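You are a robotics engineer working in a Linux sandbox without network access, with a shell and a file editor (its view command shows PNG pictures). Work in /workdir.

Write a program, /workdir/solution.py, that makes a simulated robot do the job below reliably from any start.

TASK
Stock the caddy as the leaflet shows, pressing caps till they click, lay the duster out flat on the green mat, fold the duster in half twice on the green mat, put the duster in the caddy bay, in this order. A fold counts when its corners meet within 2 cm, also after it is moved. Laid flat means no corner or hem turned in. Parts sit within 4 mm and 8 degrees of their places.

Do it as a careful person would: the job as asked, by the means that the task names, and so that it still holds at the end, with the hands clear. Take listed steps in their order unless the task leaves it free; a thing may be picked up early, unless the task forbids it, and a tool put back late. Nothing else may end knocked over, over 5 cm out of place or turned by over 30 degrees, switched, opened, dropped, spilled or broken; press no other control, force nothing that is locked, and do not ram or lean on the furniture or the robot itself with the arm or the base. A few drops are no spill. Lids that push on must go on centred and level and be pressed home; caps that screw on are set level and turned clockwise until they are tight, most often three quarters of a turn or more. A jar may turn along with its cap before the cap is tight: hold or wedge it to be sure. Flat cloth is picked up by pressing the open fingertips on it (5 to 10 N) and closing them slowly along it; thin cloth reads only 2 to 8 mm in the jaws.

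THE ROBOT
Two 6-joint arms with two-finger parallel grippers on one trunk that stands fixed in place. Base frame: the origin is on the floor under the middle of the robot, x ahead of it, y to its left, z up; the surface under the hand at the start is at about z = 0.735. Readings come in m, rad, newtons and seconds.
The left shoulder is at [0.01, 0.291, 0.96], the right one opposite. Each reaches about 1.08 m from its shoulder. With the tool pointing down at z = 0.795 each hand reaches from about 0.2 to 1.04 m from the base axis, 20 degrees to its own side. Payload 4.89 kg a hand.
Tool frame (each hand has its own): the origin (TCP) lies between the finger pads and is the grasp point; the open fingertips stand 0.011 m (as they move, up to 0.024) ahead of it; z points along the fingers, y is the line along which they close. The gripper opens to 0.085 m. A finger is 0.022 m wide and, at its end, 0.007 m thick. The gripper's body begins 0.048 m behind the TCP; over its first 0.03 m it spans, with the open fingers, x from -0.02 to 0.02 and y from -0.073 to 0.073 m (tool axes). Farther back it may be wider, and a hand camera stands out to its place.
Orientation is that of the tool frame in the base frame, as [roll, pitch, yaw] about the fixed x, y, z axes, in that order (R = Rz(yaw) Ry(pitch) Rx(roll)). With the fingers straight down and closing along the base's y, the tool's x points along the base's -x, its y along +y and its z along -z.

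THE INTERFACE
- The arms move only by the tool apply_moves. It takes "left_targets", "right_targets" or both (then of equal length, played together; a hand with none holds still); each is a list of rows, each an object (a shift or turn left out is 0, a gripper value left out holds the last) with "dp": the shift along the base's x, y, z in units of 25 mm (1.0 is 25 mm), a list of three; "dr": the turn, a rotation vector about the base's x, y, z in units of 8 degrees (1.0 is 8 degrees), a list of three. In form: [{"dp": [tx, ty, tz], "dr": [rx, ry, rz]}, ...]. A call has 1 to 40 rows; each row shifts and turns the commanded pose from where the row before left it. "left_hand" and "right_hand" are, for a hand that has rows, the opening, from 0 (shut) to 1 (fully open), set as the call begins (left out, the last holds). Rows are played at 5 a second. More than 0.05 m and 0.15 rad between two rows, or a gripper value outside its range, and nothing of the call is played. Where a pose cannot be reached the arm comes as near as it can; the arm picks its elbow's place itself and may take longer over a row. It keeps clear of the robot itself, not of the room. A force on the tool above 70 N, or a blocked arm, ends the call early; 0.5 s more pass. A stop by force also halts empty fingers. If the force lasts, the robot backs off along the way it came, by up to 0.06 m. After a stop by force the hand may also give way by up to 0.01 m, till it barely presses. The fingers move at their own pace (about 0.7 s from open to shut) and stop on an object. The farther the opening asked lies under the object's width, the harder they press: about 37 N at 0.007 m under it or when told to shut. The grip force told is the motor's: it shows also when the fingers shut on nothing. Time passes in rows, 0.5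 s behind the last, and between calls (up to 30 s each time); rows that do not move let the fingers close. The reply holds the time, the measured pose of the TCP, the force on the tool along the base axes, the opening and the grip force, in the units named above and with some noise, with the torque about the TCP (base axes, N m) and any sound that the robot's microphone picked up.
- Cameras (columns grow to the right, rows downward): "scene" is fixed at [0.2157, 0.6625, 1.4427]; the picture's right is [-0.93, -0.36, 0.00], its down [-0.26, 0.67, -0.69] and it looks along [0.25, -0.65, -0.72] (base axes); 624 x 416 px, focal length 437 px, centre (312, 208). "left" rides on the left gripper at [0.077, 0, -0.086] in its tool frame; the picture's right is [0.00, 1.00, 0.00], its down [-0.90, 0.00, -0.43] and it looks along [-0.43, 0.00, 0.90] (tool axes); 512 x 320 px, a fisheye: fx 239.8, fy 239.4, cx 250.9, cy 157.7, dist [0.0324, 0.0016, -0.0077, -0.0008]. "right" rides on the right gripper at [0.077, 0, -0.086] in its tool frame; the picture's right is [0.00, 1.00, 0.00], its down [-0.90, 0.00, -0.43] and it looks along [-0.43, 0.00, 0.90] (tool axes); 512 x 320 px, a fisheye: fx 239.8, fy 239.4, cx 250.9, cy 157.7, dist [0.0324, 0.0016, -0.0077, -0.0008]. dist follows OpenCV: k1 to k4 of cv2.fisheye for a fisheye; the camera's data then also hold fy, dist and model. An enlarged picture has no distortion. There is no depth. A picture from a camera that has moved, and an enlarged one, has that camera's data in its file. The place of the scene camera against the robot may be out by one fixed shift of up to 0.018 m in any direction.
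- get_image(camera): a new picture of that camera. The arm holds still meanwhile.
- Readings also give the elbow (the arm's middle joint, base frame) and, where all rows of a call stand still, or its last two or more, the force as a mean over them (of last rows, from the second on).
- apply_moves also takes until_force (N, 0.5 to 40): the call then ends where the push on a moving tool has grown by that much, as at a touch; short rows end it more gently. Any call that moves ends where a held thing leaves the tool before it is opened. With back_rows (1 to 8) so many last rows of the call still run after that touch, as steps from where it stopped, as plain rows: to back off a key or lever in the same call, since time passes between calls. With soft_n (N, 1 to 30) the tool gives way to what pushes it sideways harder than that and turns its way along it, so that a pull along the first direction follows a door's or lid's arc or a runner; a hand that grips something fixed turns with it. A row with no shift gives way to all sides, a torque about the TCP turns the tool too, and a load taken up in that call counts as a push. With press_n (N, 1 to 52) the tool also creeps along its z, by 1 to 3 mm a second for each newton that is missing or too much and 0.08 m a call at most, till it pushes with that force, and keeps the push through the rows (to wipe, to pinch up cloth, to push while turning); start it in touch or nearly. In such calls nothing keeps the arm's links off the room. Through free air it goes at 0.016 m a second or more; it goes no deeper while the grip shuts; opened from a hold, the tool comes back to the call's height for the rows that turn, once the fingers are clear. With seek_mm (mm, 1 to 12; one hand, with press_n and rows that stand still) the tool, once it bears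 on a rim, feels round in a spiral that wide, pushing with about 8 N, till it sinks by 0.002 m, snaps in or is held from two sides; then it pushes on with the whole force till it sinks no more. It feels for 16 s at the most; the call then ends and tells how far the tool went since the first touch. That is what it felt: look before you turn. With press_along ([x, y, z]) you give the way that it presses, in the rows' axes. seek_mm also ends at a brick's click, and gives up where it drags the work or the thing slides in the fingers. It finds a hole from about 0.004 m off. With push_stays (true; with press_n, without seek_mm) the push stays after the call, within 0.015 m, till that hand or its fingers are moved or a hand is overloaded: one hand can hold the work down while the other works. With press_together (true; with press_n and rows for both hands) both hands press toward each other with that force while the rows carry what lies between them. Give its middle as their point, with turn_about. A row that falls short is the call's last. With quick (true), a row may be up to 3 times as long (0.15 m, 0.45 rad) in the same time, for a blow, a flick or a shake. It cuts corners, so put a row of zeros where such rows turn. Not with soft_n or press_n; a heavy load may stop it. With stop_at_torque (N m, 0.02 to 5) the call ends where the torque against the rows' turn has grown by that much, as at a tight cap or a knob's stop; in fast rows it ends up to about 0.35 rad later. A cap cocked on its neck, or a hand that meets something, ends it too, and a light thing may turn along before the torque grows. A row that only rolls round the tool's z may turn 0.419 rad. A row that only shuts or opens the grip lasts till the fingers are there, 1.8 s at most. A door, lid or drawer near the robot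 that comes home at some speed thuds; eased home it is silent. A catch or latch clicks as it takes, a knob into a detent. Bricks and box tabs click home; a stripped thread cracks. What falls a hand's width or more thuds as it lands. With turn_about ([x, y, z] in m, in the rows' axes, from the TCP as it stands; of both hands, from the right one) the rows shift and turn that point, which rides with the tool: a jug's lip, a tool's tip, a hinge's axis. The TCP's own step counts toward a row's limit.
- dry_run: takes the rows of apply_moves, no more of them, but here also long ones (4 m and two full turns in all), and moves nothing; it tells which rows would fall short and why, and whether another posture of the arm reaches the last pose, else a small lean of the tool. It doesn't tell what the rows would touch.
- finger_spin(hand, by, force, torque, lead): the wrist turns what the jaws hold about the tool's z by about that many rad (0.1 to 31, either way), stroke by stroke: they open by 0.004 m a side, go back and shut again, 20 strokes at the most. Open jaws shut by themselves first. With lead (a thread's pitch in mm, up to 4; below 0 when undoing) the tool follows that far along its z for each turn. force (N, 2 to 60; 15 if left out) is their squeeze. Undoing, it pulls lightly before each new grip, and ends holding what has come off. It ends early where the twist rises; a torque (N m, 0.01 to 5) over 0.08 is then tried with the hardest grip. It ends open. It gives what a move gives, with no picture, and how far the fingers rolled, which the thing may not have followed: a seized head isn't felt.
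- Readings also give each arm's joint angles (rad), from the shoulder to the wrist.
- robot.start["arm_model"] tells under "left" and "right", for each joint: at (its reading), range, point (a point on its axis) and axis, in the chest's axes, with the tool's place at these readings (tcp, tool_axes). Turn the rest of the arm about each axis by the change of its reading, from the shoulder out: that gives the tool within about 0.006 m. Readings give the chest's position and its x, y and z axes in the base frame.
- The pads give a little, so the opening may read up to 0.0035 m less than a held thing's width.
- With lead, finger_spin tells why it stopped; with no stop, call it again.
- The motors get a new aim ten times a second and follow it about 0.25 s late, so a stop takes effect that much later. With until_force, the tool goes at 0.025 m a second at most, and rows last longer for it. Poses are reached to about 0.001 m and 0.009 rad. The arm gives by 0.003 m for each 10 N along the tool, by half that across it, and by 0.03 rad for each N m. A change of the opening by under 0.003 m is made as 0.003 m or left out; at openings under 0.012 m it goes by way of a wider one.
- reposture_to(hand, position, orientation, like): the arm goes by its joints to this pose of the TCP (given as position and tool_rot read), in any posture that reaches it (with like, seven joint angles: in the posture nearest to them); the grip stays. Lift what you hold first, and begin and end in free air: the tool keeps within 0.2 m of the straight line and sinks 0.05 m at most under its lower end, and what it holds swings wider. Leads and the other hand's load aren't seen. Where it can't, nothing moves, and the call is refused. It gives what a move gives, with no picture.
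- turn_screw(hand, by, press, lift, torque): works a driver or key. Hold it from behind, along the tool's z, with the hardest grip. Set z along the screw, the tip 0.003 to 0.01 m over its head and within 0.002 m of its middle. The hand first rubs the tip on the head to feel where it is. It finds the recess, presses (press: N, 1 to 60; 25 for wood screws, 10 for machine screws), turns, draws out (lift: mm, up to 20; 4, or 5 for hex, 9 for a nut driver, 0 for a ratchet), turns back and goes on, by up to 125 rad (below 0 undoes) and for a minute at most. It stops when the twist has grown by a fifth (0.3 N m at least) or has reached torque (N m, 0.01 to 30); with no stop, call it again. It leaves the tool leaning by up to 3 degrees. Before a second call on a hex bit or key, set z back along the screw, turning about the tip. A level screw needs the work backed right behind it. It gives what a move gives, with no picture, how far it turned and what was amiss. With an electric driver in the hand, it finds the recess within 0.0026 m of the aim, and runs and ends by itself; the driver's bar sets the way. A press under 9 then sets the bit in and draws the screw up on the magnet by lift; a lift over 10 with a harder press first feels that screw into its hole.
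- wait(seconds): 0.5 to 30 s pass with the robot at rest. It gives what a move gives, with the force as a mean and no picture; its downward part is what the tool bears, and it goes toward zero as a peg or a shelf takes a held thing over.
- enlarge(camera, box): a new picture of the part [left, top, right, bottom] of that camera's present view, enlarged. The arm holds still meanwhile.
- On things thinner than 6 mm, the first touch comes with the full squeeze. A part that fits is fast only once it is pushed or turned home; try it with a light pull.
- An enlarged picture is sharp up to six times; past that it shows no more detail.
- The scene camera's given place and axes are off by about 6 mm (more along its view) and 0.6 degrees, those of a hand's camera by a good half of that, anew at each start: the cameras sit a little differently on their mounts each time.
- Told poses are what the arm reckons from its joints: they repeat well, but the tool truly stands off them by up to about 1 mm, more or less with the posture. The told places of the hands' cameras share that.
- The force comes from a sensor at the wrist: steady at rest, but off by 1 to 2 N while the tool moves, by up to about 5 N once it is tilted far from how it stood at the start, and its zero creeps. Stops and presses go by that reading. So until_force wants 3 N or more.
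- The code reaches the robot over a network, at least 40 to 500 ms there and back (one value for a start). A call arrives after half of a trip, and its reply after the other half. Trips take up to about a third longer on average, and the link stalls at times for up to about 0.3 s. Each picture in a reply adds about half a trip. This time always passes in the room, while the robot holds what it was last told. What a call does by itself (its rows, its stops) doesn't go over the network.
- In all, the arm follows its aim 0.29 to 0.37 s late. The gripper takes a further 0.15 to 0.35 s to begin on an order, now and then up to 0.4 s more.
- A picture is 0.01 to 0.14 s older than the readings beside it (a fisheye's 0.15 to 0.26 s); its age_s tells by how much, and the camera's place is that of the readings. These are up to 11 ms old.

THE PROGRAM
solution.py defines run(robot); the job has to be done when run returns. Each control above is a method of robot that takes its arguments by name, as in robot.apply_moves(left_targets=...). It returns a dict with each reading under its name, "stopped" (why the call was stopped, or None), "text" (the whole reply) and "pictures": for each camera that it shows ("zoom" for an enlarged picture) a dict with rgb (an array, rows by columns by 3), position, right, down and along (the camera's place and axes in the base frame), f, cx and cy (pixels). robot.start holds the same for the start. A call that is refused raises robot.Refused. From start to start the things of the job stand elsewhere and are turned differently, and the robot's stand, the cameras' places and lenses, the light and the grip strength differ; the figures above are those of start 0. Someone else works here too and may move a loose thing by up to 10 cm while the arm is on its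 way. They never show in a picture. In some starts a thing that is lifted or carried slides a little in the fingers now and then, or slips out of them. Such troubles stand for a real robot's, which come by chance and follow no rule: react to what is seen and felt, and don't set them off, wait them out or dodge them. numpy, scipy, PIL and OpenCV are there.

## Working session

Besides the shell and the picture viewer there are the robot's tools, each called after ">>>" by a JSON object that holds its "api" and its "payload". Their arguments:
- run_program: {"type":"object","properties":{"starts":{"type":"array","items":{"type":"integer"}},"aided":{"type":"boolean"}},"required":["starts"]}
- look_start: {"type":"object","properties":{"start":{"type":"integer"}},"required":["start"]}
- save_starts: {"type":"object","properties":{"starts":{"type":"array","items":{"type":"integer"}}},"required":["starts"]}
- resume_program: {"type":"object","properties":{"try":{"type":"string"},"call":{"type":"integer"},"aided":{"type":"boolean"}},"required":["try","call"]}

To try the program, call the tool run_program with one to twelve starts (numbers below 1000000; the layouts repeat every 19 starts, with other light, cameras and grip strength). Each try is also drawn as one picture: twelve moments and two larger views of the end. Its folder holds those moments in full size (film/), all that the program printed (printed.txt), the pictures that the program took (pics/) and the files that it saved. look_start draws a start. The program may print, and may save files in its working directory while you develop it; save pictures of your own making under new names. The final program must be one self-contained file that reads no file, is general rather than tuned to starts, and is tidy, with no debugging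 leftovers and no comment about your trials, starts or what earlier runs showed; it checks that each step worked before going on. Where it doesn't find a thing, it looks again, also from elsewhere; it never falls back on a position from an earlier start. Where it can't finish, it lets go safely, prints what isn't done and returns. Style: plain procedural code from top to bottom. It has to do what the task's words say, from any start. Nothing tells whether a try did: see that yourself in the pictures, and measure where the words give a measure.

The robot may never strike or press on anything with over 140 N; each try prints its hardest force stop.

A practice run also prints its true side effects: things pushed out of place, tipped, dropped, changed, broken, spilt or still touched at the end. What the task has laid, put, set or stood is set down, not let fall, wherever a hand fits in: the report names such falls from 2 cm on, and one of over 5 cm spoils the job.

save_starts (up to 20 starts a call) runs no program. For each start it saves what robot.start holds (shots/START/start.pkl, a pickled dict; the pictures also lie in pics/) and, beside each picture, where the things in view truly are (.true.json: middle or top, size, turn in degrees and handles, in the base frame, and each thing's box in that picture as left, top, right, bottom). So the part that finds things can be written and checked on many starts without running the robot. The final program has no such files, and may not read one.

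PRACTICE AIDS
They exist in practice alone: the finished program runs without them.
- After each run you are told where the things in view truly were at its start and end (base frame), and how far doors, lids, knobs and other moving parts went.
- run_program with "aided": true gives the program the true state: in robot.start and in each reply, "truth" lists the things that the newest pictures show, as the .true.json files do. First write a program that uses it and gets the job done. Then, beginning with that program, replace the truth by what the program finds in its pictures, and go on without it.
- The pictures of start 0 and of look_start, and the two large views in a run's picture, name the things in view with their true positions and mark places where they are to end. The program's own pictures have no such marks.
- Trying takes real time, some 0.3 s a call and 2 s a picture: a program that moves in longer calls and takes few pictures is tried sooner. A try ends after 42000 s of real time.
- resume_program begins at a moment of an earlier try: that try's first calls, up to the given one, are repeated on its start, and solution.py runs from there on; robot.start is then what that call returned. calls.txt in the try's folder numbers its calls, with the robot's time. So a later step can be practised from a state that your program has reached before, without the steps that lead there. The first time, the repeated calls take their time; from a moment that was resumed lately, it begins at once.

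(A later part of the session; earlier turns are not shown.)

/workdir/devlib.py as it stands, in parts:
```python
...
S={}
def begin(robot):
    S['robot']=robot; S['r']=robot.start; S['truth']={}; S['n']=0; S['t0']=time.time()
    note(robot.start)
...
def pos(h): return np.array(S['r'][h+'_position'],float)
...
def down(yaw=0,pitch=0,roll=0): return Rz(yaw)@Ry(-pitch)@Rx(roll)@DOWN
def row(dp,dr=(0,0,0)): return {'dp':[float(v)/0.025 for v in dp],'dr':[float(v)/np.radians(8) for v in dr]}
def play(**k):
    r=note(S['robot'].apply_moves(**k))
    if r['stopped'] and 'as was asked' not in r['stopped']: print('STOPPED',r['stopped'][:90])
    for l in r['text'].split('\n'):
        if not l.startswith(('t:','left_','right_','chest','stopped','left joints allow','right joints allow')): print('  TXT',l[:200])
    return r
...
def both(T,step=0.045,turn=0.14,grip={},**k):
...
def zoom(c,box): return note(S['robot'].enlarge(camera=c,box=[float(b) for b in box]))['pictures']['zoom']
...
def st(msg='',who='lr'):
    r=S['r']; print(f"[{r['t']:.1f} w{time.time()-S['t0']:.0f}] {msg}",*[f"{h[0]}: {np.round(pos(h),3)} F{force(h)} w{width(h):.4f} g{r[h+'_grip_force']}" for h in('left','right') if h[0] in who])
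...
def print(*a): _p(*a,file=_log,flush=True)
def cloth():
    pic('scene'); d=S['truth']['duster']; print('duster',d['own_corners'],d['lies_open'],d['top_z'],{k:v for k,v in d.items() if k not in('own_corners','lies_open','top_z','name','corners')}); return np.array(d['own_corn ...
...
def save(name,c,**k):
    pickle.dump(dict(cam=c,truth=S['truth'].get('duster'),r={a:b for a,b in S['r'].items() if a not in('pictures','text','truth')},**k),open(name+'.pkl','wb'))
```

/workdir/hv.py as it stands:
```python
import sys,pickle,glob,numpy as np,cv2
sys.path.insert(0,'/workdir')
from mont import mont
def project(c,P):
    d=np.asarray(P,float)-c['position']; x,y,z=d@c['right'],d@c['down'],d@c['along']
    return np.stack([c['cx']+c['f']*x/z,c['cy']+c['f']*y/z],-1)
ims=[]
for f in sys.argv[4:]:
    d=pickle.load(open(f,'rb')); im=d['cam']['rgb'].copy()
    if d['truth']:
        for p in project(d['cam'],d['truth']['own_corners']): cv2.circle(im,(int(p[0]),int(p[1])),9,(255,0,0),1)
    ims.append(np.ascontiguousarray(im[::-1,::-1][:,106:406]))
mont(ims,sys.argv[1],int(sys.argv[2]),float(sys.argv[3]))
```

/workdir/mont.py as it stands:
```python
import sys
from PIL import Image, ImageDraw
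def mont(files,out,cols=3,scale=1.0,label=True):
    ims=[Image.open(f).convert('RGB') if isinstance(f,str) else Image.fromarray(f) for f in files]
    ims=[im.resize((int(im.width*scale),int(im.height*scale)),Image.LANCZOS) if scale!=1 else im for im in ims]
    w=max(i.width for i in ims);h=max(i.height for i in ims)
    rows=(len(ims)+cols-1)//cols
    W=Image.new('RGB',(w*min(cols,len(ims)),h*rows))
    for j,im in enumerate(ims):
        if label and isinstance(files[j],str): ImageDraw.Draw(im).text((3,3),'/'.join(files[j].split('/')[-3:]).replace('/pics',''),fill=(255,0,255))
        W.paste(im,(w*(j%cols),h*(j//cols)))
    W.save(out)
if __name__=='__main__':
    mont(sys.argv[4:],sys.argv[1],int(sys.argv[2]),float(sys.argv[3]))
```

>>> {"api": "run_program", "payload": {"starts": [0,1,18,6,19,20], "aided": true}}

```text
start 0: the program ran to its end; ended at 88 s after 52 calls; force stops 0; side effects: none; picture: runs/009_start0/film.png
truly, at the start (base frame, m): cleaning caddy middle [0.417, -0.156, 0.748], turned -88.0 degrees; cleaner bottle middle [0.706, -0.31, 0.779], turned -120.0 degrees; swab tube middle [0.391, -0.35, 0.77], turned -94.0 degrees; dusting brush middle [0.513, -0.306, 0.775], turned -5.0 degrees; air blower middle [0.398, -0.481, 0.787], turned 50.0 degrees; bottle cap middle [0.591, -0.359, 0.747], turned 0.0 degrees; tube cap middle [0.521, -0.357, 0.745], turned -156.0 degrees; brush cap middle [0.323, -0.324, 0.749], turned 140.0 degrees; duster middle [0.694, -0.178, 0.755], its own corners [[0.612, -0.231, 0.739], [0.607, -0.146, 0.741], [0.744, -0.201, 0.755], [0.746, -0.27, 0.736]], 21% lying open; green mat top [0.458, 0.171, 0.737], turned -86.0 degrees; caddy bay top [0.393, -0.156, 0.741], turned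 -88.0 degrees; radio housing middle [0.563, -0.574, 0.795], turned -86.0 degrees; short antenna middle [0.628, -0.499, 0.784], turned 94.0 degrees; channel knob middle [0.46, -0.531, 0.745], turned 94.0 degrees; antenna holder middle [0.628, -0.499, 0.747], turned -86.0 degrees; volume knob middle [0.435, -0.612, 0.743], turned 94.0 degrees
truly, at the end (base frame, m): cleaning caddy middle [0.417, -0.156, 0.748], turned -88.0 degrees; cleaner bottle middle [0.706, -0.31, 0.779], turned -120.0 degrees; swab tube middle [0.391, -0.35, 0.77], turned -94.0 degrees; dusting brush middle [0.513, -0.306, 0.775], turned -5.0 degrees; air blower middle [0.398, -0.481, 0.787], turned 50.0 degrees; bottle cap middle [0.591, -0.359, 0.747], turned 0.0 degrees; tube cap middle [0.521, -0.357, 0.745], turned -156.0 degrees; brush cap middle [0.323, -0.324, 0.749], turned 140.0 degrees; duster middle [0.484, 0.187, 0.743], its own corners [[0.659, 0.255, 0.754], [0.603, 0.061, 0.739], [0.312, 0.085, 0.739], [0.387, 0.168, 0.738]], 66% lying open; green mat top [0.458, 0.171, 0.737], turned -86.0 degrees; caddy bay top [0.393, -0.156, 0.741], turned -88.0 degrees; radio housing middle [0.563, -0.574, 0.795], turned -86.0 degrees; short antenna middle [0.628, -0.499, 0.784], turned 94.0 degrees; channel knob middle [0.46, -0.531, 0.745], turned 94.0 degrees; antenna holder middle [0.628, -0.499, 0.747], turned -86.0 degrees; volume knob middle [0.435, -0.612, 0.743], turned 94.0 degrees
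truly, parts that move: spares carton right top flap turns from 90 (shut) to 0 (open) degrees: -0 at the start, -0 to -0 on the way, -0 at the end

start 1: the program ran to its end; ended at 85 s after 52 calls; force stops 0; side effects: none; picture: runs/009_start1/film.png
truly, at the start (base frame, m): cleaning caddy middle [0.565, -0.132, 0.748], turned -87.0 degrees; cleaner bottle middle [0.499, -0.41, 0.779], turned -176.0 degrees; swab tube middle [0.617, -0.461, 0.77], turned 43.0 degrees; dusting brush middle [0.84, -0.267, 0.775], turned -11.0 degrees; air blower middle [0.647, -0.348, 0.787], turned -141.0 degrees; bottle cap middle [0.498, -0.324, 0.747], turned 63.0 degrees; tube cap middle [0.708, -0.272, 0.745], turned 56.0 degrees; brush cap middle [0.674, -0.422, 0.749], turned -103.0 degrees; duster middle [0.831, -0.123, 0.755], its own corners [[0.77, -0.166, 0.736], [0.747, -0.094, 0.756], [0.919, -0.096, 0.736], [0.895, -0.179, 0.743]], 23% lying open; green mat top [0.624, 0.196, 0.737], turned -87.0 degrees; caddy bay top [0.541, -0.134, 0.741], turned -87.0 degrees; channel knob middle [0.615, -0.505, 0.745], turned 93.0 degrees; radio housing middle [0.717, -0.55, 0.795], turned -87.0 degrees; short antenna middle [0.784, -0.477, 0.784], turned 93.0 degrees; volume knob middle [0.589, -0.587, 0.743], turned 93.0 degrees; leaflet middle [0.954, 0.188, 0.868], turned -86.0 degrees
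truly, at the end (base frame, m): cleaning caddy middle [0.565, -0.132, 0.748], turned -87.0 degrees; cleaner bottle middle [0.499, -0.41, 0.779], turned -176.0 degrees; swab tube middle [0.617, -0.461, 0.77], turned 43.0 degrees; dusting brush middle [0.84, -0.267, 0.775], turned -11.0 degrees; air blower middle [0.647, -0.348, 0.787], turned -141.0 degrees; bottle cap middle [0.498, -0.324, 0.747], turned 63.0 degrees; tube cap middle [0.708, -0.272, 0.745], turned 56.0 degrees; brush cap middle [0.674, -0.422, 0.749], turned -103.0 degrees; duster middle [0.727, 0.206, 0.743], its own corners [[0.576, 0.213, 0.738], [0.8, 0.398, 0.749], [0.607, 0.202, 0.738], [0.79, 0.01, 0.743]], 53% lying open; green mat top [0.624, 0.196, 0.737], turned -87.0 degrees; caddy bay top [0.541, -0.134, 0.741], turned -87.0 degrees; channel knob middle [0.615, -0.505, 0.745], turned 93.0 degrees; volume knob middle [0.589, -0.587, 0.743], turned 93.0 degrees; radio housing middle [0.717, -0.55, 0.795], turned -87.0 degrees
truly, parts that move: spares carton right wall turns from 90 (shut) to 0 (open) degrees: 2 at the start, 2 to 2 on the way, 2 at the end; spares carton back top flap turns from 90 (shut) to 0 (open) degrees: 0 at the start, 0 to 0 on the way, 0 at the end; spares carton back wall turns from 90 (shut) to 0 (open) degrees: 178 at the start, 178 to 178 on the way, 178 at the end; spares carton right bottom flap turns from 90 (shut) to 0 (open) degrees: -0 at the start, -0 to -0 on the way, -0 at the end

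start 18: the program ran to its end; ended at 104 s after 52 calls; force stops 0; side effects: none; picture: runs/009_start18/film.png
truly, at the start (base frame, m): cleaning caddy middle [0.57, -0.133, 0.748], turned -93.0 degrees; cleaner bottle middle [0.715, -0.275, 0.779], turned 90.0 degrees; swab tube middle [0.502, -0.428, 0.77], turned -87.0 degrees; dusting brush middle [0.557, -0.375, 0.775], turned 169.0 degrees; air blower middle [0.439, -0.301, 0.787], turned 75.0 degrees; bottle cap middle [0.619, -0.276, 0.747], turned -73.0 degrees; tube cap middle [0.701, -0.411, 0.745], turned -121.0 degrees; brush cap middle [0.628, -0.396, 0.749], turned 127.0 degrees; duster middle [0.822, -0.19, 0.757], its own corners [[0.784, -0.228, 0.736], [0.737, -0.176, 0.743], [0.84, -0.208, 0.796], [0.877, -0.29, 0.736]], 20% lying open; green mat top [0.653, 0.189, 0.737], turned -93.0 degrees; caddy bay top [0.545, -0.132, 0.741], turned -93.0 degrees; radio housing middle [0.672, -0.563, 0.795], turned -93.0 degrees; short antenna middle [0.745, -0.496, 0.784], turned 87.0 degrees; channel knob middle [0.575, -0.508, 0.745], turned 87.0 degrees; volume knob middle [0.541, -0.587, 0.743], turned 87.0 degrees; antenna holder middle [0.745, -0.496, 0.747], turned -93.0 degrees
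truly, at the end (base frame, m): cleaning caddy middle [0.57, -0.133, 0.748], turned -93.0 degrees; cleaner bottle middle [0.715, -0.275, 0.779], turned 90.0 degrees; swab tube middle [0.502, -0.428, 0.77], turned -87.0 degrees; dusting brush middle [0.557, -0.375, 0.775], turned 169.0 degrees; air blower middle [0.439, -0.301, 0.787], turned 75.0 degrees; bottle cap middle [0.619, -0.276, 0.747], turned -73.0 degrees; tube cap middle [0.701, -0.411, 0.745], turned -121.0 degrees; brush cap middle [0.628, -0.396, 0.749], turned 127.0 degrees; duster middle [0.659, 0.205, 0.743], its own corners [[0.793, 0.342, 0.74], [0.575, 0.263, 0.738], [0.506, 0.07, 0.741], [0.799, 0.081, 0.738]], 75% lying open; green mat top [0.653, 0.189, 0.737], turned -93.0 degrees; caddy bay top [0.545, -0.132, 0.741], turned -93.0 degrees; channel knob middle [0.575, -0.508, 0.745], turned 87.0 degrees; radio housing middle [0.672, -0.563, 0.795], turned -93.0 degrees; volume knob middle [0.541, -0.587, 0.743], turned 87.0 degrees; short antenna middle [0.745, -0.496, 0.784], turned 87.0 degrees
truly, parts that move: spares carton right wall turns from 90 (shut) to 0 (open) degrees: 2 at the start, 2 to 2 on the way, 2 at the end; spares carton back top flap turns from 90 (shut) to 0 (open) degrees: 0 at the start, 0 to 0 on the way, 0 at the end

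start 6: the program ran to its end; ended at 85 s after 52 calls; force stops 0; side effects: none; picture: runs/009_start6/film.png
truly, at the start (base frame, m): cleaning caddy middle [0.45, 0.02, 0.749], turned 1.0 degrees; cleaner bottle middle [0.683, -0.187, 0.779], turned 134.0 degrees; swab tube middle [0.416, -0.159, 0.77], turned -113.0 degrees; dusting brush middle [0.42, -0.247, 0.775], turned 179.0 degrees; air blower middle [0.491, -0.188, 0.787], turned -41.0 degrees; bottle cap middle [0.605, -0.207, 0.747], turned 1.0 degrees; tube cap middle [0.619, -0.076, 0.745], turned 112.0 degrees; brush cap middle [0.729, -0.095, 0.749], turned 32.0 degrees; duster middle [0.709, 0.032, 0.755], its own corners [[0.651, -0.014, 0.736], [0.624, 0.056, 0.756], [0.795, 0.064, 0.736], [0.777, -0.02, 0.743]], 23% lying open; green mat top [0.484, 0.338, 0.737], turned -84.0 degrees; caddy bay top [0.45, -0.005, 0.742], turned 1.0 degrees; short antenna middle [0.683, -0.324, 0.784], turned 96.0 degrees; radio housing middle [0.621, -0.401, 0.795], turned -84.0 degrees; leaflet middle [0.825, 0.335, 0.868], turned -84.0 degrees; antenna holder middle [0.683, -0.324, 0.747], turned -84.0 degrees; channel knob middle [0.516, -0.363, 0.745], turned 96.0 degrees
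truly, at the end (base frame, m): cleaning caddy middle [0.45, 0.02, 0.749], turned 1.0 degrees; cleaner bottle middle [0.683, -0.187, 0.779], turned 134.0 degrees; swab tube middle [0.416, -0.159, 0.77], turned -113.0 degrees; dusting brush middle [0.42, -0.247, 0.775], turned 179.0 degrees; air blower middle [0.491, -0.188, 0.787], turned -41.0 degrees; bottle cap middle [0.605, -0.207, 0.747], turned 1.0 degrees; tube cap middle [0.619, -0.076, 0.745], turned 112.0 degrees; brush cap middle [0.729, -0.095, 0.749], turned 32.0 degrees; duster middle [0.487, 0.346, 0.742], its own corners [[0.346, 0.487, 0.738], [0.63, 0.464, 0.738], [0.642, 0.224, 0.74], [0.351, 0.202, 0.739]], 88% lying open; green mat top [0.484, 0.338, 0.737], turned -84.0 degrees; caddy bay top [0.45, -0.005, 0.742], turned 1.0 degrees; radio housing middle [0.621, -0.401, 0.795], turned -84.0 degrees; volume knob middle [0.495, -0.445, 0.743], turned 96.0 degrees; channel knob middle [0.516, -0.363, 0.745], turned 96.0 degrees; short antenna middle [0.683, -0.324, 0.784], turned 96.0 degrees; antenna holder middle [0.683, -0.324, 0.747], turned -84.0 degrees
truly, parts that move: spares carton right top flap turns from 90 (shut) to 0 (open) degrees: -0 at the start, -0 to -0 on the way, -0 at the end

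start 19: the program ran to its end; ended at 105 s after 52 calls; force stops 2, the hardest at 288 N; side effects: none; picture: runs/009_start19/film.png
truly, at the start (base frame, m): cleaning caddy middle [0.417, -0.156, 0.748], turned -88.0 degrees; cleaner bottle middle [0.706, -0.31, 0.779], turned -120.0 degrees; swab tube middle [0.391, -0.35, 0.77], turned -94.0 degrees; dusting brush middle [0.513, -0.306, 0.775], turned -5.0 degrees; air blower middle [0.398, -0.481, 0.787], turned 50.0 degrees; bottle cap middle [0.591, -0.359, 0.747], turned 0.0 degrees; tube cap middle [0.521, -0.357, 0.745], turned -156.0 degrees; brush cap middle [0.323, -0.324, 0.749], turned 140.0 degrees; duster middle [0.694, -0.178, 0.755], its own corners [[0.612, -0.231, 0.739], [0.607, -0.146, 0.741], [0.744, -0.201, 0.755], [0.746, -0.27, 0.736]], 21% lying open; green mat top [0.458, 0.171, 0.737], turned -86.0 degrees; caddy bay top [0.393, -0.156, 0.741], turned -88.0 degrees; leaflet middle [0.796, 0.153, 0.868], turned -86.0 degrees; radio housing middle [0.563, -0.574, 0.795], turned -86.0 degrees; short antenna middle [0.628, -0.499, 0.784], turned 94.0 degrees; channel knob middle [0.46, -0.531, 0.745], turned 94.0 degrees; antenna holder middle [0.628, -0.499, 0.747], turned -86.0 degrees
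truly, at the end (base frame, m): cleaning caddy middle [0.417, -0.156, 0.748], turned -88.0 degrees; cleaner bottle middle [0.706, -0.31, 0.779], turned -120.0 degrees; swab tube middle [0.391, -0.35, 0.77], turned -94.0 degrees; dusting brush middle [0.513, -0.306, 0.775], turned -5.0 degrees; air blower middle [0.398, -0.481, 0.787], turned 50.0 degrees; bottle cap middle [0.591, -0.359, 0.747], turned 0.0 degrees; tube cap middle [0.521, -0.357, 0.745], turned -156.0 degrees; brush cap middle [0.323, -0.324, 0.749], turned 140.0 degrees; duster middle [0.693, -0.179, 0.749], its own corners [[0.597, -0.224, 0.747], [0.603, -0.145, 0.737], [0.755, -0.208, 0.754], [0.743, -0.277, 0.736]], 22% lying open; green mat top [0.458, 0.171, 0.737], turned -86.0 degrees; caddy bay top [0.393, -0.156, 0.741], turned -88.0 degrees; radio housing middle [0.563, -0.574, 0.795], turned -86.0 degrees; short antenna middle [0.628, -0.499, 0.784], turned 94.0 degrees; channel knob middle [0.46, -0.531, 0.745], turned 94.0 degrees; antenna holder middle [0.628, -0.499, 0.747], turned -86.0 degrees; volume knob middle [0.435, -0.612, 0.743], turned 94.0 degrees
truly, parts that move: spares carton right bottom flap turns from 90 (shut) to 0 (open) degrees: -0 at the start, -0 to -0 on the way, -0 at the end; spares carton back bottom flap turns from 90 (shut) to 0 (open) degrees: 0 at the start, 0 to 0 on the way, 0 at the end; spares carton right wall turns from 90 (shut) to 0 (open) degrees: 2 at the start, 2 to 2 on the way, 2 at the end; spares carton back wall turns from 90 (shut) to 0 (open) degrees: 178 at the start, 178 to 178 on the way, 178 at the end; spares carton back top flap turns from 90 (shut) to 0 (open) degrees: 0 at the start, 0 to 0 on the way, 0 at the end

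start 20: the program ran to its end; ended at 80 s after 52 calls; force stops 0; side effects: none; picture: runs/009_start20/film.png
truly, at the start (base frame, m): cleaning caddy middle [0.565, -0.132, 0.748], turned -87.0 degrees; cleaner bottle middle [0.499, -0.41, 0.779], turned -176.0 degrees; swab tube middle [0.617, -0.461, 0.77], turned 43.0 degrees; dusting brush middle [0.84, -0.267, 0.775], turned -11.0 degrees; air blower middle [0.647, -0.348, 0.787], turned -141.0 degrees; bottle cap middle [0.498, -0.324, 0.747], turned 63.0 degrees; tube cap middle [0.708, -0.272, 0.745], turned 56.0 degrees; brush cap middle [0.674, -0.422, 0.749], turned -103.0 degrees; duster middle [0.831, -0.123, 0.755], its own corners [[0.77, -0.166, 0.736], [0.747, -0.094, 0.756], [0.919, -0.096, 0.736], [0.895, -0.179, 0.743]], 23% lying open; green mat top [0.624, 0.196, 0.737], turned -87.0 degrees; caddy bay top [0.541, -0.134, 0.741], turned -87.0 degrees; radio housing middle [0.717, -0.55, 0.795], turned -87.0 degrees; channel knob middle [0.615, -0.505, 0.745], turned 93.0 degrees; short antenna middle [0.784, -0.477, 0.784], turned 93.0 degrees; leaflet middle [0.954, 0.188, 0.868], turned -86.0 degrees; volume knob middle [0.589, -0.587, 0.743], turned 93.0 degrees
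truly, at the end (base frame, m): cleaning caddy middle [0.565, -0.132, 0.748], turned -87.0 degrees; cleaner bottle middle [0.499, -0.41, 0.779], turned -176.0 degrees; swab tube middle [0.617, -0.461, 0.77], turned 43.0 degrees; dusting brush middle [0.84, -0.267, 0.775], turned -11.0 degrees; air blower middle [0.647, -0.348, 0.787], turned -141.0 degrees; bottle cap middle [0.498, -0.324, 0.747], turned 63.0 degrees; tube cap middle [0.708, -0.272, 0.745], turned 56.0 degrees; brush cap middle [0.674, -0.422, 0.749], turned -103.0 degrees; duster middle [0.71, 0.174, 0.747], its own corners [[0.692, 0.088, 0.741], [0.828, 0.313, 0.759], [0.784, 0.095, 0.744], [0.563, 0.102, 0.738]], 37% lying open; green mat top [0.624, 0.196, 0.737], turned -87.0 degrees; caddy bay top [0.541, -0.134, 0.741], turned -87.0 degrees; channel knob middle [0.615, -0.505, 0.745], turned 93.0 degrees; volume knob middle [0.589, -0.587, 0.743], turned 93.0 degrees; radio housing middle [0.717, -0.55, 0.795], turned -87.0 degrees
```

```bash
cd /workdir; for d in runs/009*; do echo $d; grep -E "STOP|TXT|took|span|^1 dus|w[0-9]*\]  l" $d/log.txt | cut -c1-170; done; python3 hv.py v/a.png 8 0.6 $(for d in runs/009*; do ls $d/x0.pkl $d/a?.pkl; done); python3 mont.py v/b.png 3 0.7 runs/009*/map_1.png
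```

```text
runs/009_start0
[29.8 w136] took A l: [0.556 0.046 1.086] F[-1.5  3.5 -1.7] w0.0015 g36.8 r: [0.576 0.062 1.359] F[1.9 3.4 0.9] w0.0027 g36.6
[63.5 w321] took B l: [0.56 0.09 1.33] F[-0.6  0.2 -0.2] w0.0015 g36.4 r: [0.545 0.057 1.118] F[1.8 4.7 2.3] w0.0015 g36.3
span 0.21513079742333516
1 duster [[0.659, 0.255, 0.754], [0.603, 0.061, 0.739], [0.312, 0.085, 0.739], [0.387, 0.168, 0.738]] 0.66 0.761 area 0.05563
[88.2 w481]  l: [0.518 0.17  1.22 ] F[-0.5  0.8  0.2] w0.0852 g0.1 r: [ 0.45  -0.4    1.099] F[0.1 0.1 0. ] w0.0336 g0.0
runs/009_start1
[26.4 w118] took A l: [0.563 0.045 1.086] F[-2.2  3.2 -0.8] w0.0012 g29.1 r: [0.511 0.043 1.304] F[-1.  -0.1  0.5] w0.0019 g28.6
[60.5 w297] took B l: [0.56  0.09  1.329] F[ 0.  -0.3 -0.6] w0.0012 g28.9 r: [0.528 0.064 0.986] F[-3.3 -0.4  1.1] w0.0012 g28.8
span 0.3457032542513882
1 duster [[0.576, 0.213, 0.738], [0.8, 0.398, 0.749], [0.607, 0.202, 0.738], [0.79, 0.01, 0.743]] 0.53 0.767 area 0.0454305
[85.0 w422]  l: [0.683 0.195 1.22 ] F[0.4 0.3 0.1] w0.0853 g0.1 r: [ 0.45 -0.4   1.1 ] F[-0.4  0.6 -0.3] w0.0344 g0.1
runs/009_start18
[33.0 w136] took A l: [0.563 0.044 1.084] F[ 0.6 -1.2 -1.2] w0.0015 g42.7 r: [0.544 0.079 1.458] F[ 0.8 -0.5 -0.3] w0.0019 g15.8
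[73.3 w341] took B l: [0.56 0.09 1.33] F[ 0.3  0.2 -0.4] w0.0015 g42.6 r: [0.55  0.068 1.113] F[ 1.  -0.4 -0.5] w0.0019 g42.9
span 0.21775343854919943
1 duster [[0.793, 0.342, 0.74], [0.575, 0.263, 0.738], [0.506, 0.07, 0.741], [0.799, 0.081, 0.738]] 0.75 0.765 area 0.063391
[103.1 w495]  l: [0.712 0.189 1.221] F[ 0.1  0.1 -0.3] w0.0851 g0.1 r: [ 0.45 -0.4   1.1 ] F[-0.5  0.4  0.4] w0.0337 g0.0
runs/009_start19
  TXT right hand out of reach, approached as far as the arm can: row 17 (row 17: joint 3 at its end (1 is at the shoulder); short by 0.008 m and 0.0 rad)
STOPPED stopped in row 24 (left hand): the arm was blocked; the commanded pose is now the measured
  TXT the left forearm leant on something, up to 33 N
  TXT stops so far: 1
  TXT stops so far: 1
[33.5 w75] took A l: [ 0.669 -0.132  0.872] F[-0.2  2.5  2.7] w0.0000 g31.5 r: [0.443 0.259 1.541] F[-1.2  2.5  1.4] w0.0000 g33.8
  TXT stops so far: 1
  TXT stops so far: 1
  TXT stops so far: 1
  TXT stops so far: 1
  TXT stops so far: 1
  TXT stops so far: 1
  TXT stops so far: 1
  TXT stops so far: 1
  TXT stops so far: 1
  TXT stops so far: 1
  TXT stops so far: 1
STOPPED stopped in row 15 (right hand): the force on the tool passed its limit at 288 N (the readi
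  TXT stops so far: 2, the hardest at 288 N
STOPPED stopped in row 3 (right hand): the force on the tool passed its limit at 70 N (the reading
  TXT stops so far: 3, the hardest at 288 N
  TXT stops so far: 3, the hardest at 288 N
[74.3 w130] took B l: [0.561 0.09  1.33 ] F[ 0.2 -0.2  0.6] w0.0000 g31.7 r: [ 0.395 -0.28   0.821] F[-2.9  3.9  2.9] w0.0000 g30.3
span 0.6507125709558714
  TXT stops so far: 3, the hardest at 288 N
  TXT stops so far: 3, the hardest at 288 N
  TXT stops so far: 3, the hardest at 288 N
  TXT stops so far: 3, the hardest at 288 N
  TXT stops so far: 3, the hardest at 288 N
  TXT stops so far: 3, the hardest at 288 N
  TXT stops so far: 3, the hardest at 288 N
  TXT stops so far: 3, the hardest at 288 N
1 duster [[0.597, -0.224, 0.747], [0.603, -0.145, 0.737], [0.755, -0.208, 0.754], [0.743, -0.277, 0.736]] 0.22 0.788 area 4.35e-05
[103.9 w174]  l: [0.517 0.17  1.22 ] F[-0.1  0.   1.5] w0.0853 g0.1 r: [ 0.45  -0.399  1.1  ] F[-0.3 -0.3  0.3] w0.0341 g0.1
runs/009_start20
[24.6 w123] took A l: [0.568 0.049 1.086] F[-1.3  0.5  0.1] w0.0019 g23.7 r: [ 0.576 -0.03   1.327] F[-0.2 -3.  -1.7] w0.0019 g23.5
[55.7 w319] took B l: [0.56 0.09 1.33] F[-0.5 -0.2  0.8] w0.0019 g23.3 r: [0.546 0.071 1.111] F[-1.5 -5.4 -3.7] w0.0027 g23.3
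span 0.21968497900402764
1 duster [[0.692, 0.088, 0.741], [0.828, 0.313, 0.759], [0.784, 0.095, 0.744], [0.563, 0.102, 0.738]] 0.37 0.777 area 0.028814
[79.8 w481]  l: [0.684 0.196 1.219] F[-0.3  0.1 -0.2] w0.0853 g0.1 r: [ 0.451 -0.4    1.099] F[-1.2  0.4 -0.4] w0.0335 g0.0
runs/009_start6
[24.6 w128] took A l: [0.563 0.049 1.084] F[-0.4 -1.  -0.5] w0.0020 g26.1 r: [0.589 0.009 1.335] F[-2.6  1.4 -1.1] w0.0025 g20.5
[60.4 w337] took B l: [0.56 0.09 1.33] F[0.1 0.1 0.2] w0.0020 g26.9 r: [0.501 0.051 1.102] F[-4.5  1.3 -1.6] w0.0020 g27.1
span 0.2390706380967769
1 duster [[0.346, 0.487, 0.738], [0.63, 0.464, 0.738], [0.642, 0.224, 0.74], [0.351, 0.202, 0.739]] 0.88 0.766 area 0.076719
[84.2 w458]  l: [0.544 0.338 1.22 ] F[-0.4 -0.2 -0.1] w0.0853 g0.0 r: [ 0.45 -0.4   1.1 ] F[-0.7 -0.1 -0.5] w0.0340 g0.1
```

View /workdir/v/a.png

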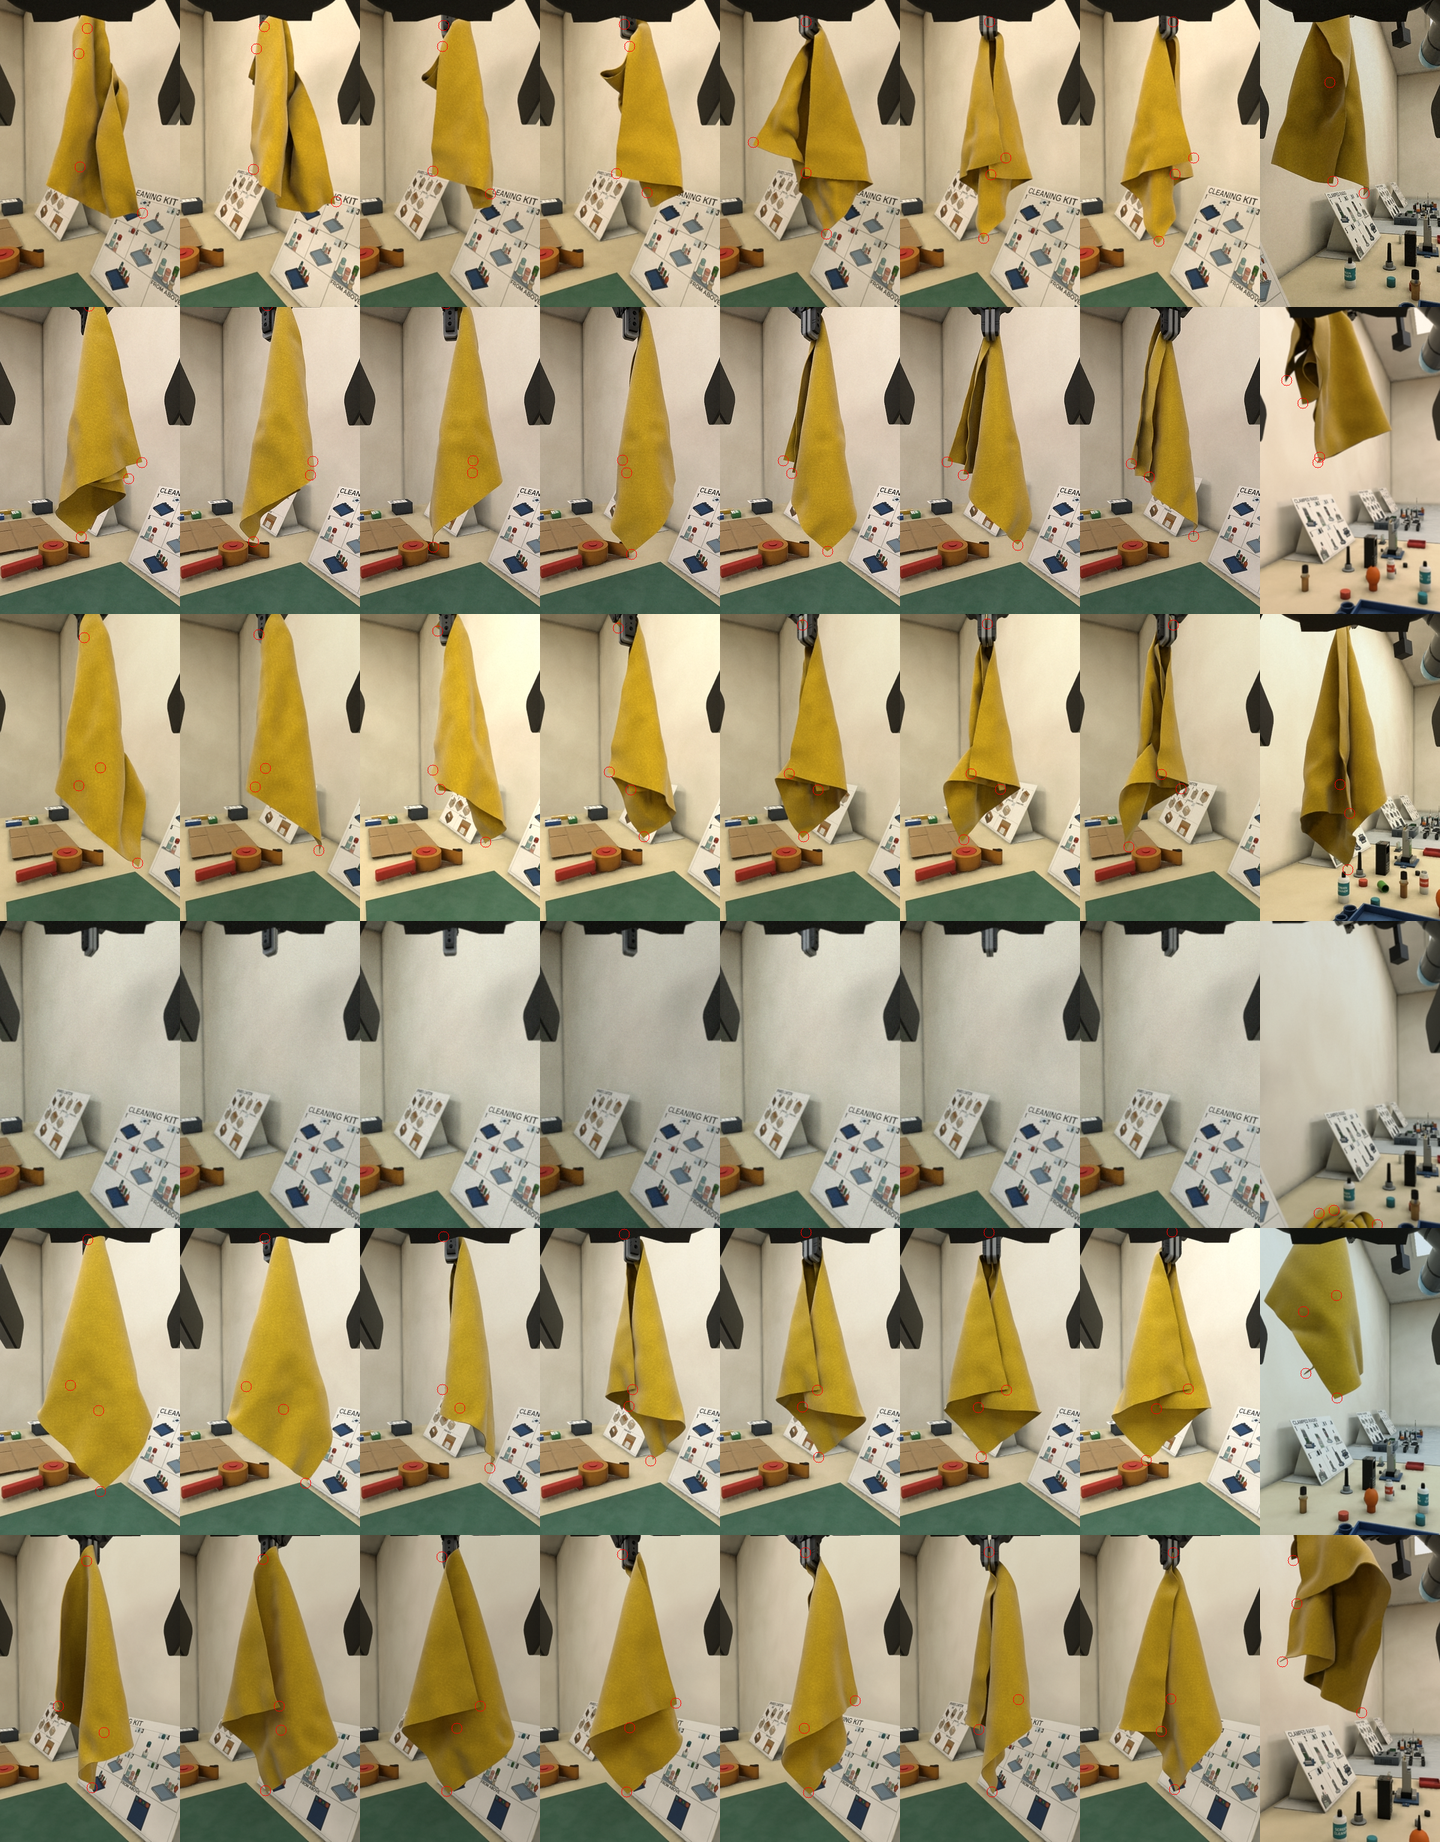

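View /workdir/v/b.png

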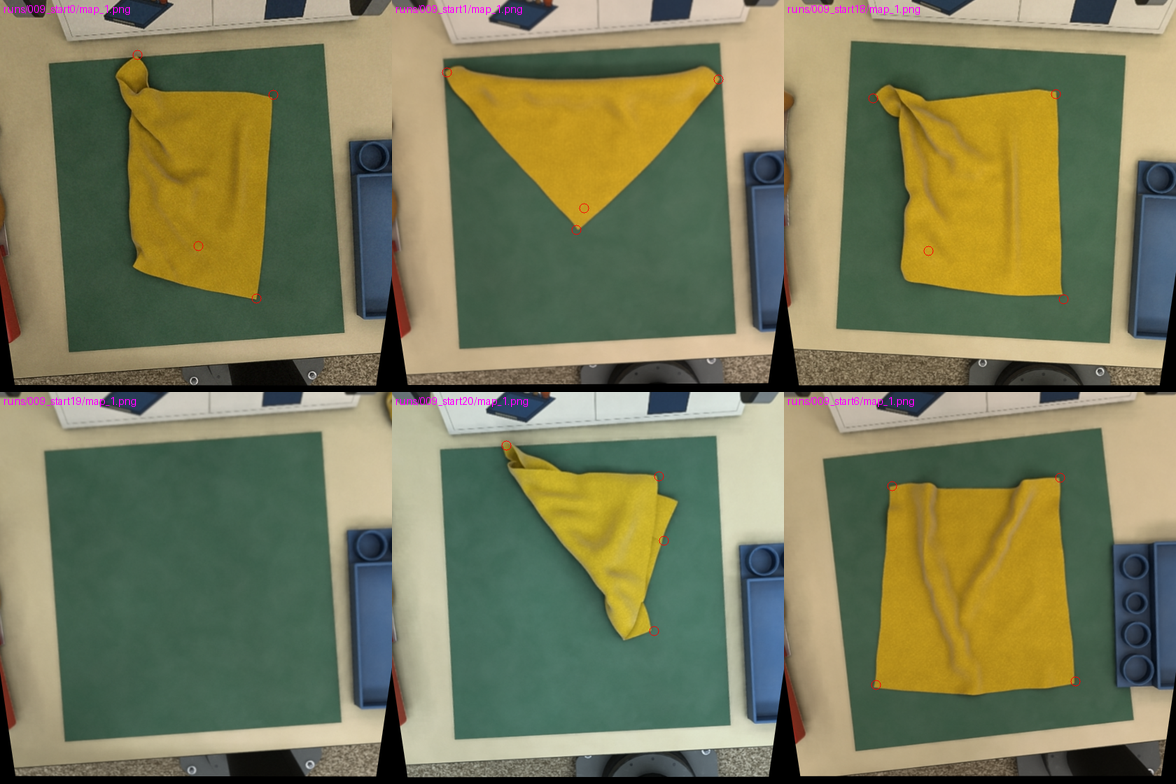

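```bash
cd /workdir
tail -3 runs/009_start6/calls.txt
cat > solution.py <<'E'
import sys; sys.path.insert(0,'/workdir')
from devlib import *
def run(robot):
    begin(robot); r=np.radians
    K=cloth(); Z0=row([0,0,0]); n=0
    for (w,a,b,press,side,ax) in [(0.04,0.018,0.016,7,-1,0),(0.04,0.030,0.016,7,1,0),(0.03,0.020,0.016,9,-1,0),(0.05,0.012,0.018,7,1,0),(0.04,0.018,0.028,7,-1,1),(0.06,0.035,0.018,7,1,0)]:
        K=cloth(); c=K.mean(0); pair=sorted(sorted(K,key=lambda p:-side*p[0])[:2],key=lambda p:-p[1])
        P={'left':pair[0]+[-side*a,-b,0],'right':pair[1]+[-side*a,b,0]}
        Rr={'left':down(r(-90),r(8)),'right':down(r(90),r(8))} if ax==0 else {'left':down(),'right':down()}
        both({h:([P[h][0],P[h][1],0.90],Rr[h]) for h in P},grip={h:w for h in P})
        both({h:([P[h][0],P[h][1],0.768],None) for h in P})
        print('trial',n,w,a,b,press,ax)
        play(left_targets=[Z0]*3,right_targets=[Z0]*3,press_n=press); st('press')
        save(f'p{n}0',zoom('left',[176,130,326,280]))
        play(left_targets=[Z0]*3,right_targets=[Z0]*3,press_n=press,left_hand=0,right_hand=0); st('shut')
        p0={h:pos(h) for h in P}
        both({h:(pos(h)+[-side*0.03,0,0.08],None) for h in P},step=0.012); st('up')
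        save(f'p{n}1',zoom('left',[176,130,326,280])); print(np.round(np.array(S['truth']['duster']['own_corners'])-pos('left'),3).tolist())
        save(f'p{n}2',zoom('right',[176,130,326,280]))
        both({h:(p0[h]+[0,0,0.008],None) for h in P},step=0.015)
        play(left_targets=[Z0]*3,right_targets=[Z0]*3,left_hand=0.45,right_hand=0.45)
        both({h:(pos(h)+[0,0,0.06],None) for h in P},step=0.02)
        save(f'p{n}3',zoom('left',[176,60,326,210])); n+=1
E
```

```text
50 79.6 s apply_moves
51 84.2 s apply_moves
52 84.4 s enlarge
```

>>> {"api": "resume_program", "payload": {"try": "009_start6", "call": 52, "aided": true}}

```text
start 6: the program ran to its end; ended at 203 s after 79 calls; force stops 2, the hardest at 148 N; side effects: none; picture: runs/010_start6/film.png
truly, at the start (base frame, m): cleaning caddy middle [0.45, 0.02, 0.749], turned 1.0 degrees; cleaner bottle middle [0.683, -0.187, 0.779], turned 134.0 degrees; swab tube middle [0.416, -0.159, 0.77], turned -113.0 degrees; dusting brush middle [0.42, -0.247, 0.775], turned 179.0 degrees; air blower middle [0.491, -0.188, 0.787], turned -41.0 degrees; bottle cap middle [0.605, -0.207, 0.747], turned 1.0 degrees; tube cap middle [0.619, -0.076, 0.745], turned 112.0 degrees; brush cap middle [0.729, -0.095, 0.749], turned 32.0 degrees; duster middle [0.709, 0.032, 0.755], its own corners [[0.651, -0.014, 0.736], [0.624, 0.056, 0.756], [0.795, 0.064, 0.736], [0.777, -0.02, 0.743]], 23% lying open; green mat top [0.484, 0.338, 0.737], turned -84.0 degrees; caddy bay top [0.45, -0.005, 0.742], turned 1.0 degrees; short antenna middle [0.683, -0.324, 0.784], turned 96.0 degrees; radio housing middle [0.621, -0.401, 0.795], turned -84.0 degrees; leaflet middle [0.825, 0.335,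 0.868], turned -84.0 degrees; antenna holder middle [0.683, -0.324, 0.747], turned -84.0 degrees; channel knob middle [0.516, -0.363, 0.745], turned 96.0 degrees
truly, at the end (base frame, m): cleaning caddy middle [0.45, 0.02, 0.749], turned 1.0 degrees; cleaner bottle middle [0.683, -0.187, 0.779], turned 134.0 degrees; swab tube middle [0.416, -0.159, 0.77], turned -113.0 degrees; dusting brush middle [0.42, -0.247, 0.775], turned 179.0 degrees; air blower middle [0.491, -0.188, 0.787], turned -41.0 degrees; bottle cap middle [0.605, -0.207, 0.747], turned 1.0 degrees; tube cap middle [0.619, -0.076, 0.745], turned 112.0 degrees; brush cap middle [0.729, -0.095, 0.749], turned 32.0 degrees; duster middle [0.511, 0.343, 0.742], its own corners [[0.382, 0.49, 0.738], [0.601, 0.477, 0.738], [0.561, 0.204, 0.738], [0.379, 0.214, 0.738]], 77% lying open; green mat top [0.484, 0.338, 0.737], turned -84.0 degrees; caddy bay top [0.45, -0.005, 0.742], turned 1.0 degrees; red tape gun middle [0.419, 0.647, 0.764], turned 16.0 degrees; leaflet middle [0.825, 0.335, 0.868], turned -84.0 degrees; spares carton right top flap middle [0.471, 0.87, 0.74], turned to -0.0 degrees (shut 90.0, open 0.0)
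truly, parts that move: spares carton right top flap turns from 90 (shut) to 0 (open) degrees: -0 at the start, -0 to -0 on the way, -0 at the end; spares carton right bottom flap turns from 90 (shut) to 0 (open) degrees: -0 at the start, -0 to -0 on the way, -0 at the end; spares carton right wall turns from 90 (shut) to 0 (open) degrees: 2 at the start, 2 to 2 on the way, 2 at the end; spares carton back bottom flap turns from 90 (shut) to 0 (open) degrees: 0 at the start, 0 to 0 on the way, 0 at the end
```

```bash
cd /workdir; d=$(ls -d runs/010*); grep -v "^duster" $d/log.txt | sed 's/F\[[^ ]* *[^ ]* *\([^]]*\)\]/F\1/g' | cut -c1-150; python3 -c "
import pickle,glob
from mont import mont
mont([pickle.load(open('$d/p%d%d.pkl'%(n,k),'rb'))['cam']['rgb'] for k in range(4) for n in range(6)],'v/a.png',6,0.5)"
```

```text
trial 0 0.04 0.018 0.016 7 0
[91.5 w11] press l: [0.364 0.469 0.763] F-0.5  0.9 w0.0400 g0.1 r: [0.37  0.219 0.762] F5.9 w0.0405 g1.0
[97.9 w42] shut l: [0.365 0.47  0.766] F-0.2  8.  w0.0045 g27.2 r: [0.371 0.219 0.764] F-0.7  7.6 w0.0045 g5.5
[101.1 w57] up l: [0.394 0.47  0.844] F-0.1 w0.0025 g26.5 r: [0.399 0.218 0.84 ] F-0.5 w0.0020 g26.7
[[-0.001, 0.017, -0.025], [0.234, 0.001, -0.105], [0.238, -0.26, -0.106], [0.004, -0.265, -0.028]]
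trial 1 0.04 0.03 0.016 7 0
[113.9 w96] press l: [0.597 0.454 0.763] F5.9 w0.0400 g1.5 r: [0.602 0.226 0.762] F5.6 w0.0408 g1.3
[120.3 w130] shut l: [0.597 0.454 0.765] F-0.5  2.4 w0.0025 g26.9 r: [0.601 0.226 0.764] F7.  w0.0035 g7.1
[123.5 w147] up l: [0.568 0.453 0.843] F-0.2  0.2 w0.0025 g27.0 r: [0.572 0.226 0.84 ] F-0.1 -0.4 w0.0027 g4.7
[[-0.221, 0.033, -0.105], [0.01, 0.016, -0.037], [0.005, -0.242, -0.03], [-0.209, -0.248, -0.105]]
trial 2 0.03 0.02 0.016 9 0
[134.7 w181] press l: [0.368 0.469 0.764] F5.8 w0.0305 g0.3 r: [0.379 0.222 0.763] F11.6 w0.0307 g1.5
[141.1 w215] shut l: [0.367 0.469 0.764] F1.9 w0.0027 g2.7 r: [0.378 0.223 0.764] F6.2 w0.0025 g7.9
[143.4 w229] up l: [0.396 0.469 0.842] F-0.1 w0.0027 g2.7 r: [0.408 0.223 0.84 ] F-0.5 w0.0020 g7.8
[[-0.0, 0.016, -0.026], [0.211, 0.0, -0.104], [0.219, -0.263, -0.1], [0.007, -0.258, -0.04]]
trial 3 0.05 0.012 0.018 7 0
[155.5 w265] press l: [0.595 0.451 0.762] F0.5 w0.0495 g0.0 r: [0.602 0.224 0.761] F3.2 w0.0505 g1.0
[158.3 w279] shut l: [0.594 0.451 0.764] F-0.4  3.3 w0.0025 g27.2 r: [0.601 0.224 0.764] F4.6 w0.0025 g26.8
[161.5 w296] up l: [0.565 0.45  0.842] F-0.3 w0.0025 g26.9 r: [0.572 0.224 0.839] F-1.1 w0.0025 g26.6
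[[-0.206, 0.039, -0.104], [0.002, 0.019, -0.026], [0.007, -0.246, -0.027], [-0.191, -0.25, -0.104]]
trial 4 0.04 0.018 0.028 7 1
[173.9 w332] press l: [0.376 0.46  0.763] F-0.5  0.7 w0.0385 g0.0 r: [0.392 0.229 0.761] F4.  w0.0387 g0.5
STOPPED stopped in row 1 (left hand): the force on the tool passed its limit at 141 N (the reading
  TXT stops so far: 1, the hardest at 141 N
[175.9 w341] shut l: [0.376 0.461 0.764] F-0.7 w0.0000 g21.8 r: [0.391 0.228 0.764] F0.8 w0.0025 g3.7
STOPPED stopped in row 1 (left hand): the force on the tool passed its limit at 148 N (the reading
  TXT stops so far: 2, the hardest at 148 N
[177.6 w350] up l: [0.377 0.461 0.768] F4.4 w0.0000 g21.4 r: [0.391 0.228 0.763] F-0.9 -0.9 w0.0025 g3.4
[[-0.024, 0.014, -0.03], [0.237, 0.01, -0.03], [0.236, -0.261, -0.03], [0.003, -0.263, -0.03]]
  TXT stops so far: 2, the hardest at 148 N
  TXT stops so far: 2, the hardest at 148 N
  TXT stops so far: 2, the hardest at 148 N
  TXT stops so far: 2, the hardest at 148 N
  TXT stops so far: 2, the hardest at 148 N
trial 5 0.06 0.035 0.018 7 0
  TXT stops so far: 2, the hardest at 148 N
[190.9 w386] press l: [0.579 0.452 0.761] F0.3 w0.0600 g0.1 r: [0.579 0.219 0.759] F0.5 w0.0607 g0.3
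  TXT stops so far: 2, the hardest at 148 N
[194.5 w404] shut l: [0.579 0.453 0.764] F10.3 w0.0100 g26.1 r: [0.578 0.22  0.764] F7.4 w0.0112 g26.6
  TXT stops so far: 2, the hardest at 148 N
[196.9 w415] up l: [0.548 0.453 0.841] F-0.2 w0.0095 g25.8 r: [0.548 0.219 0.84 ] F0.1 w0.0112 g26.3
[[-0.166, 0.037, -0.103], [0.004, 0.018, -0.026], [-0.005, -0.251, -0.068], [-0.169, -0.239, -0.103]]
  TXT stops so far: 2, the hardest at 148 N
  TXT stops so far: 2, the hardest at 148 N
  TXT stops so far: 2, the hardest at 148 N
```

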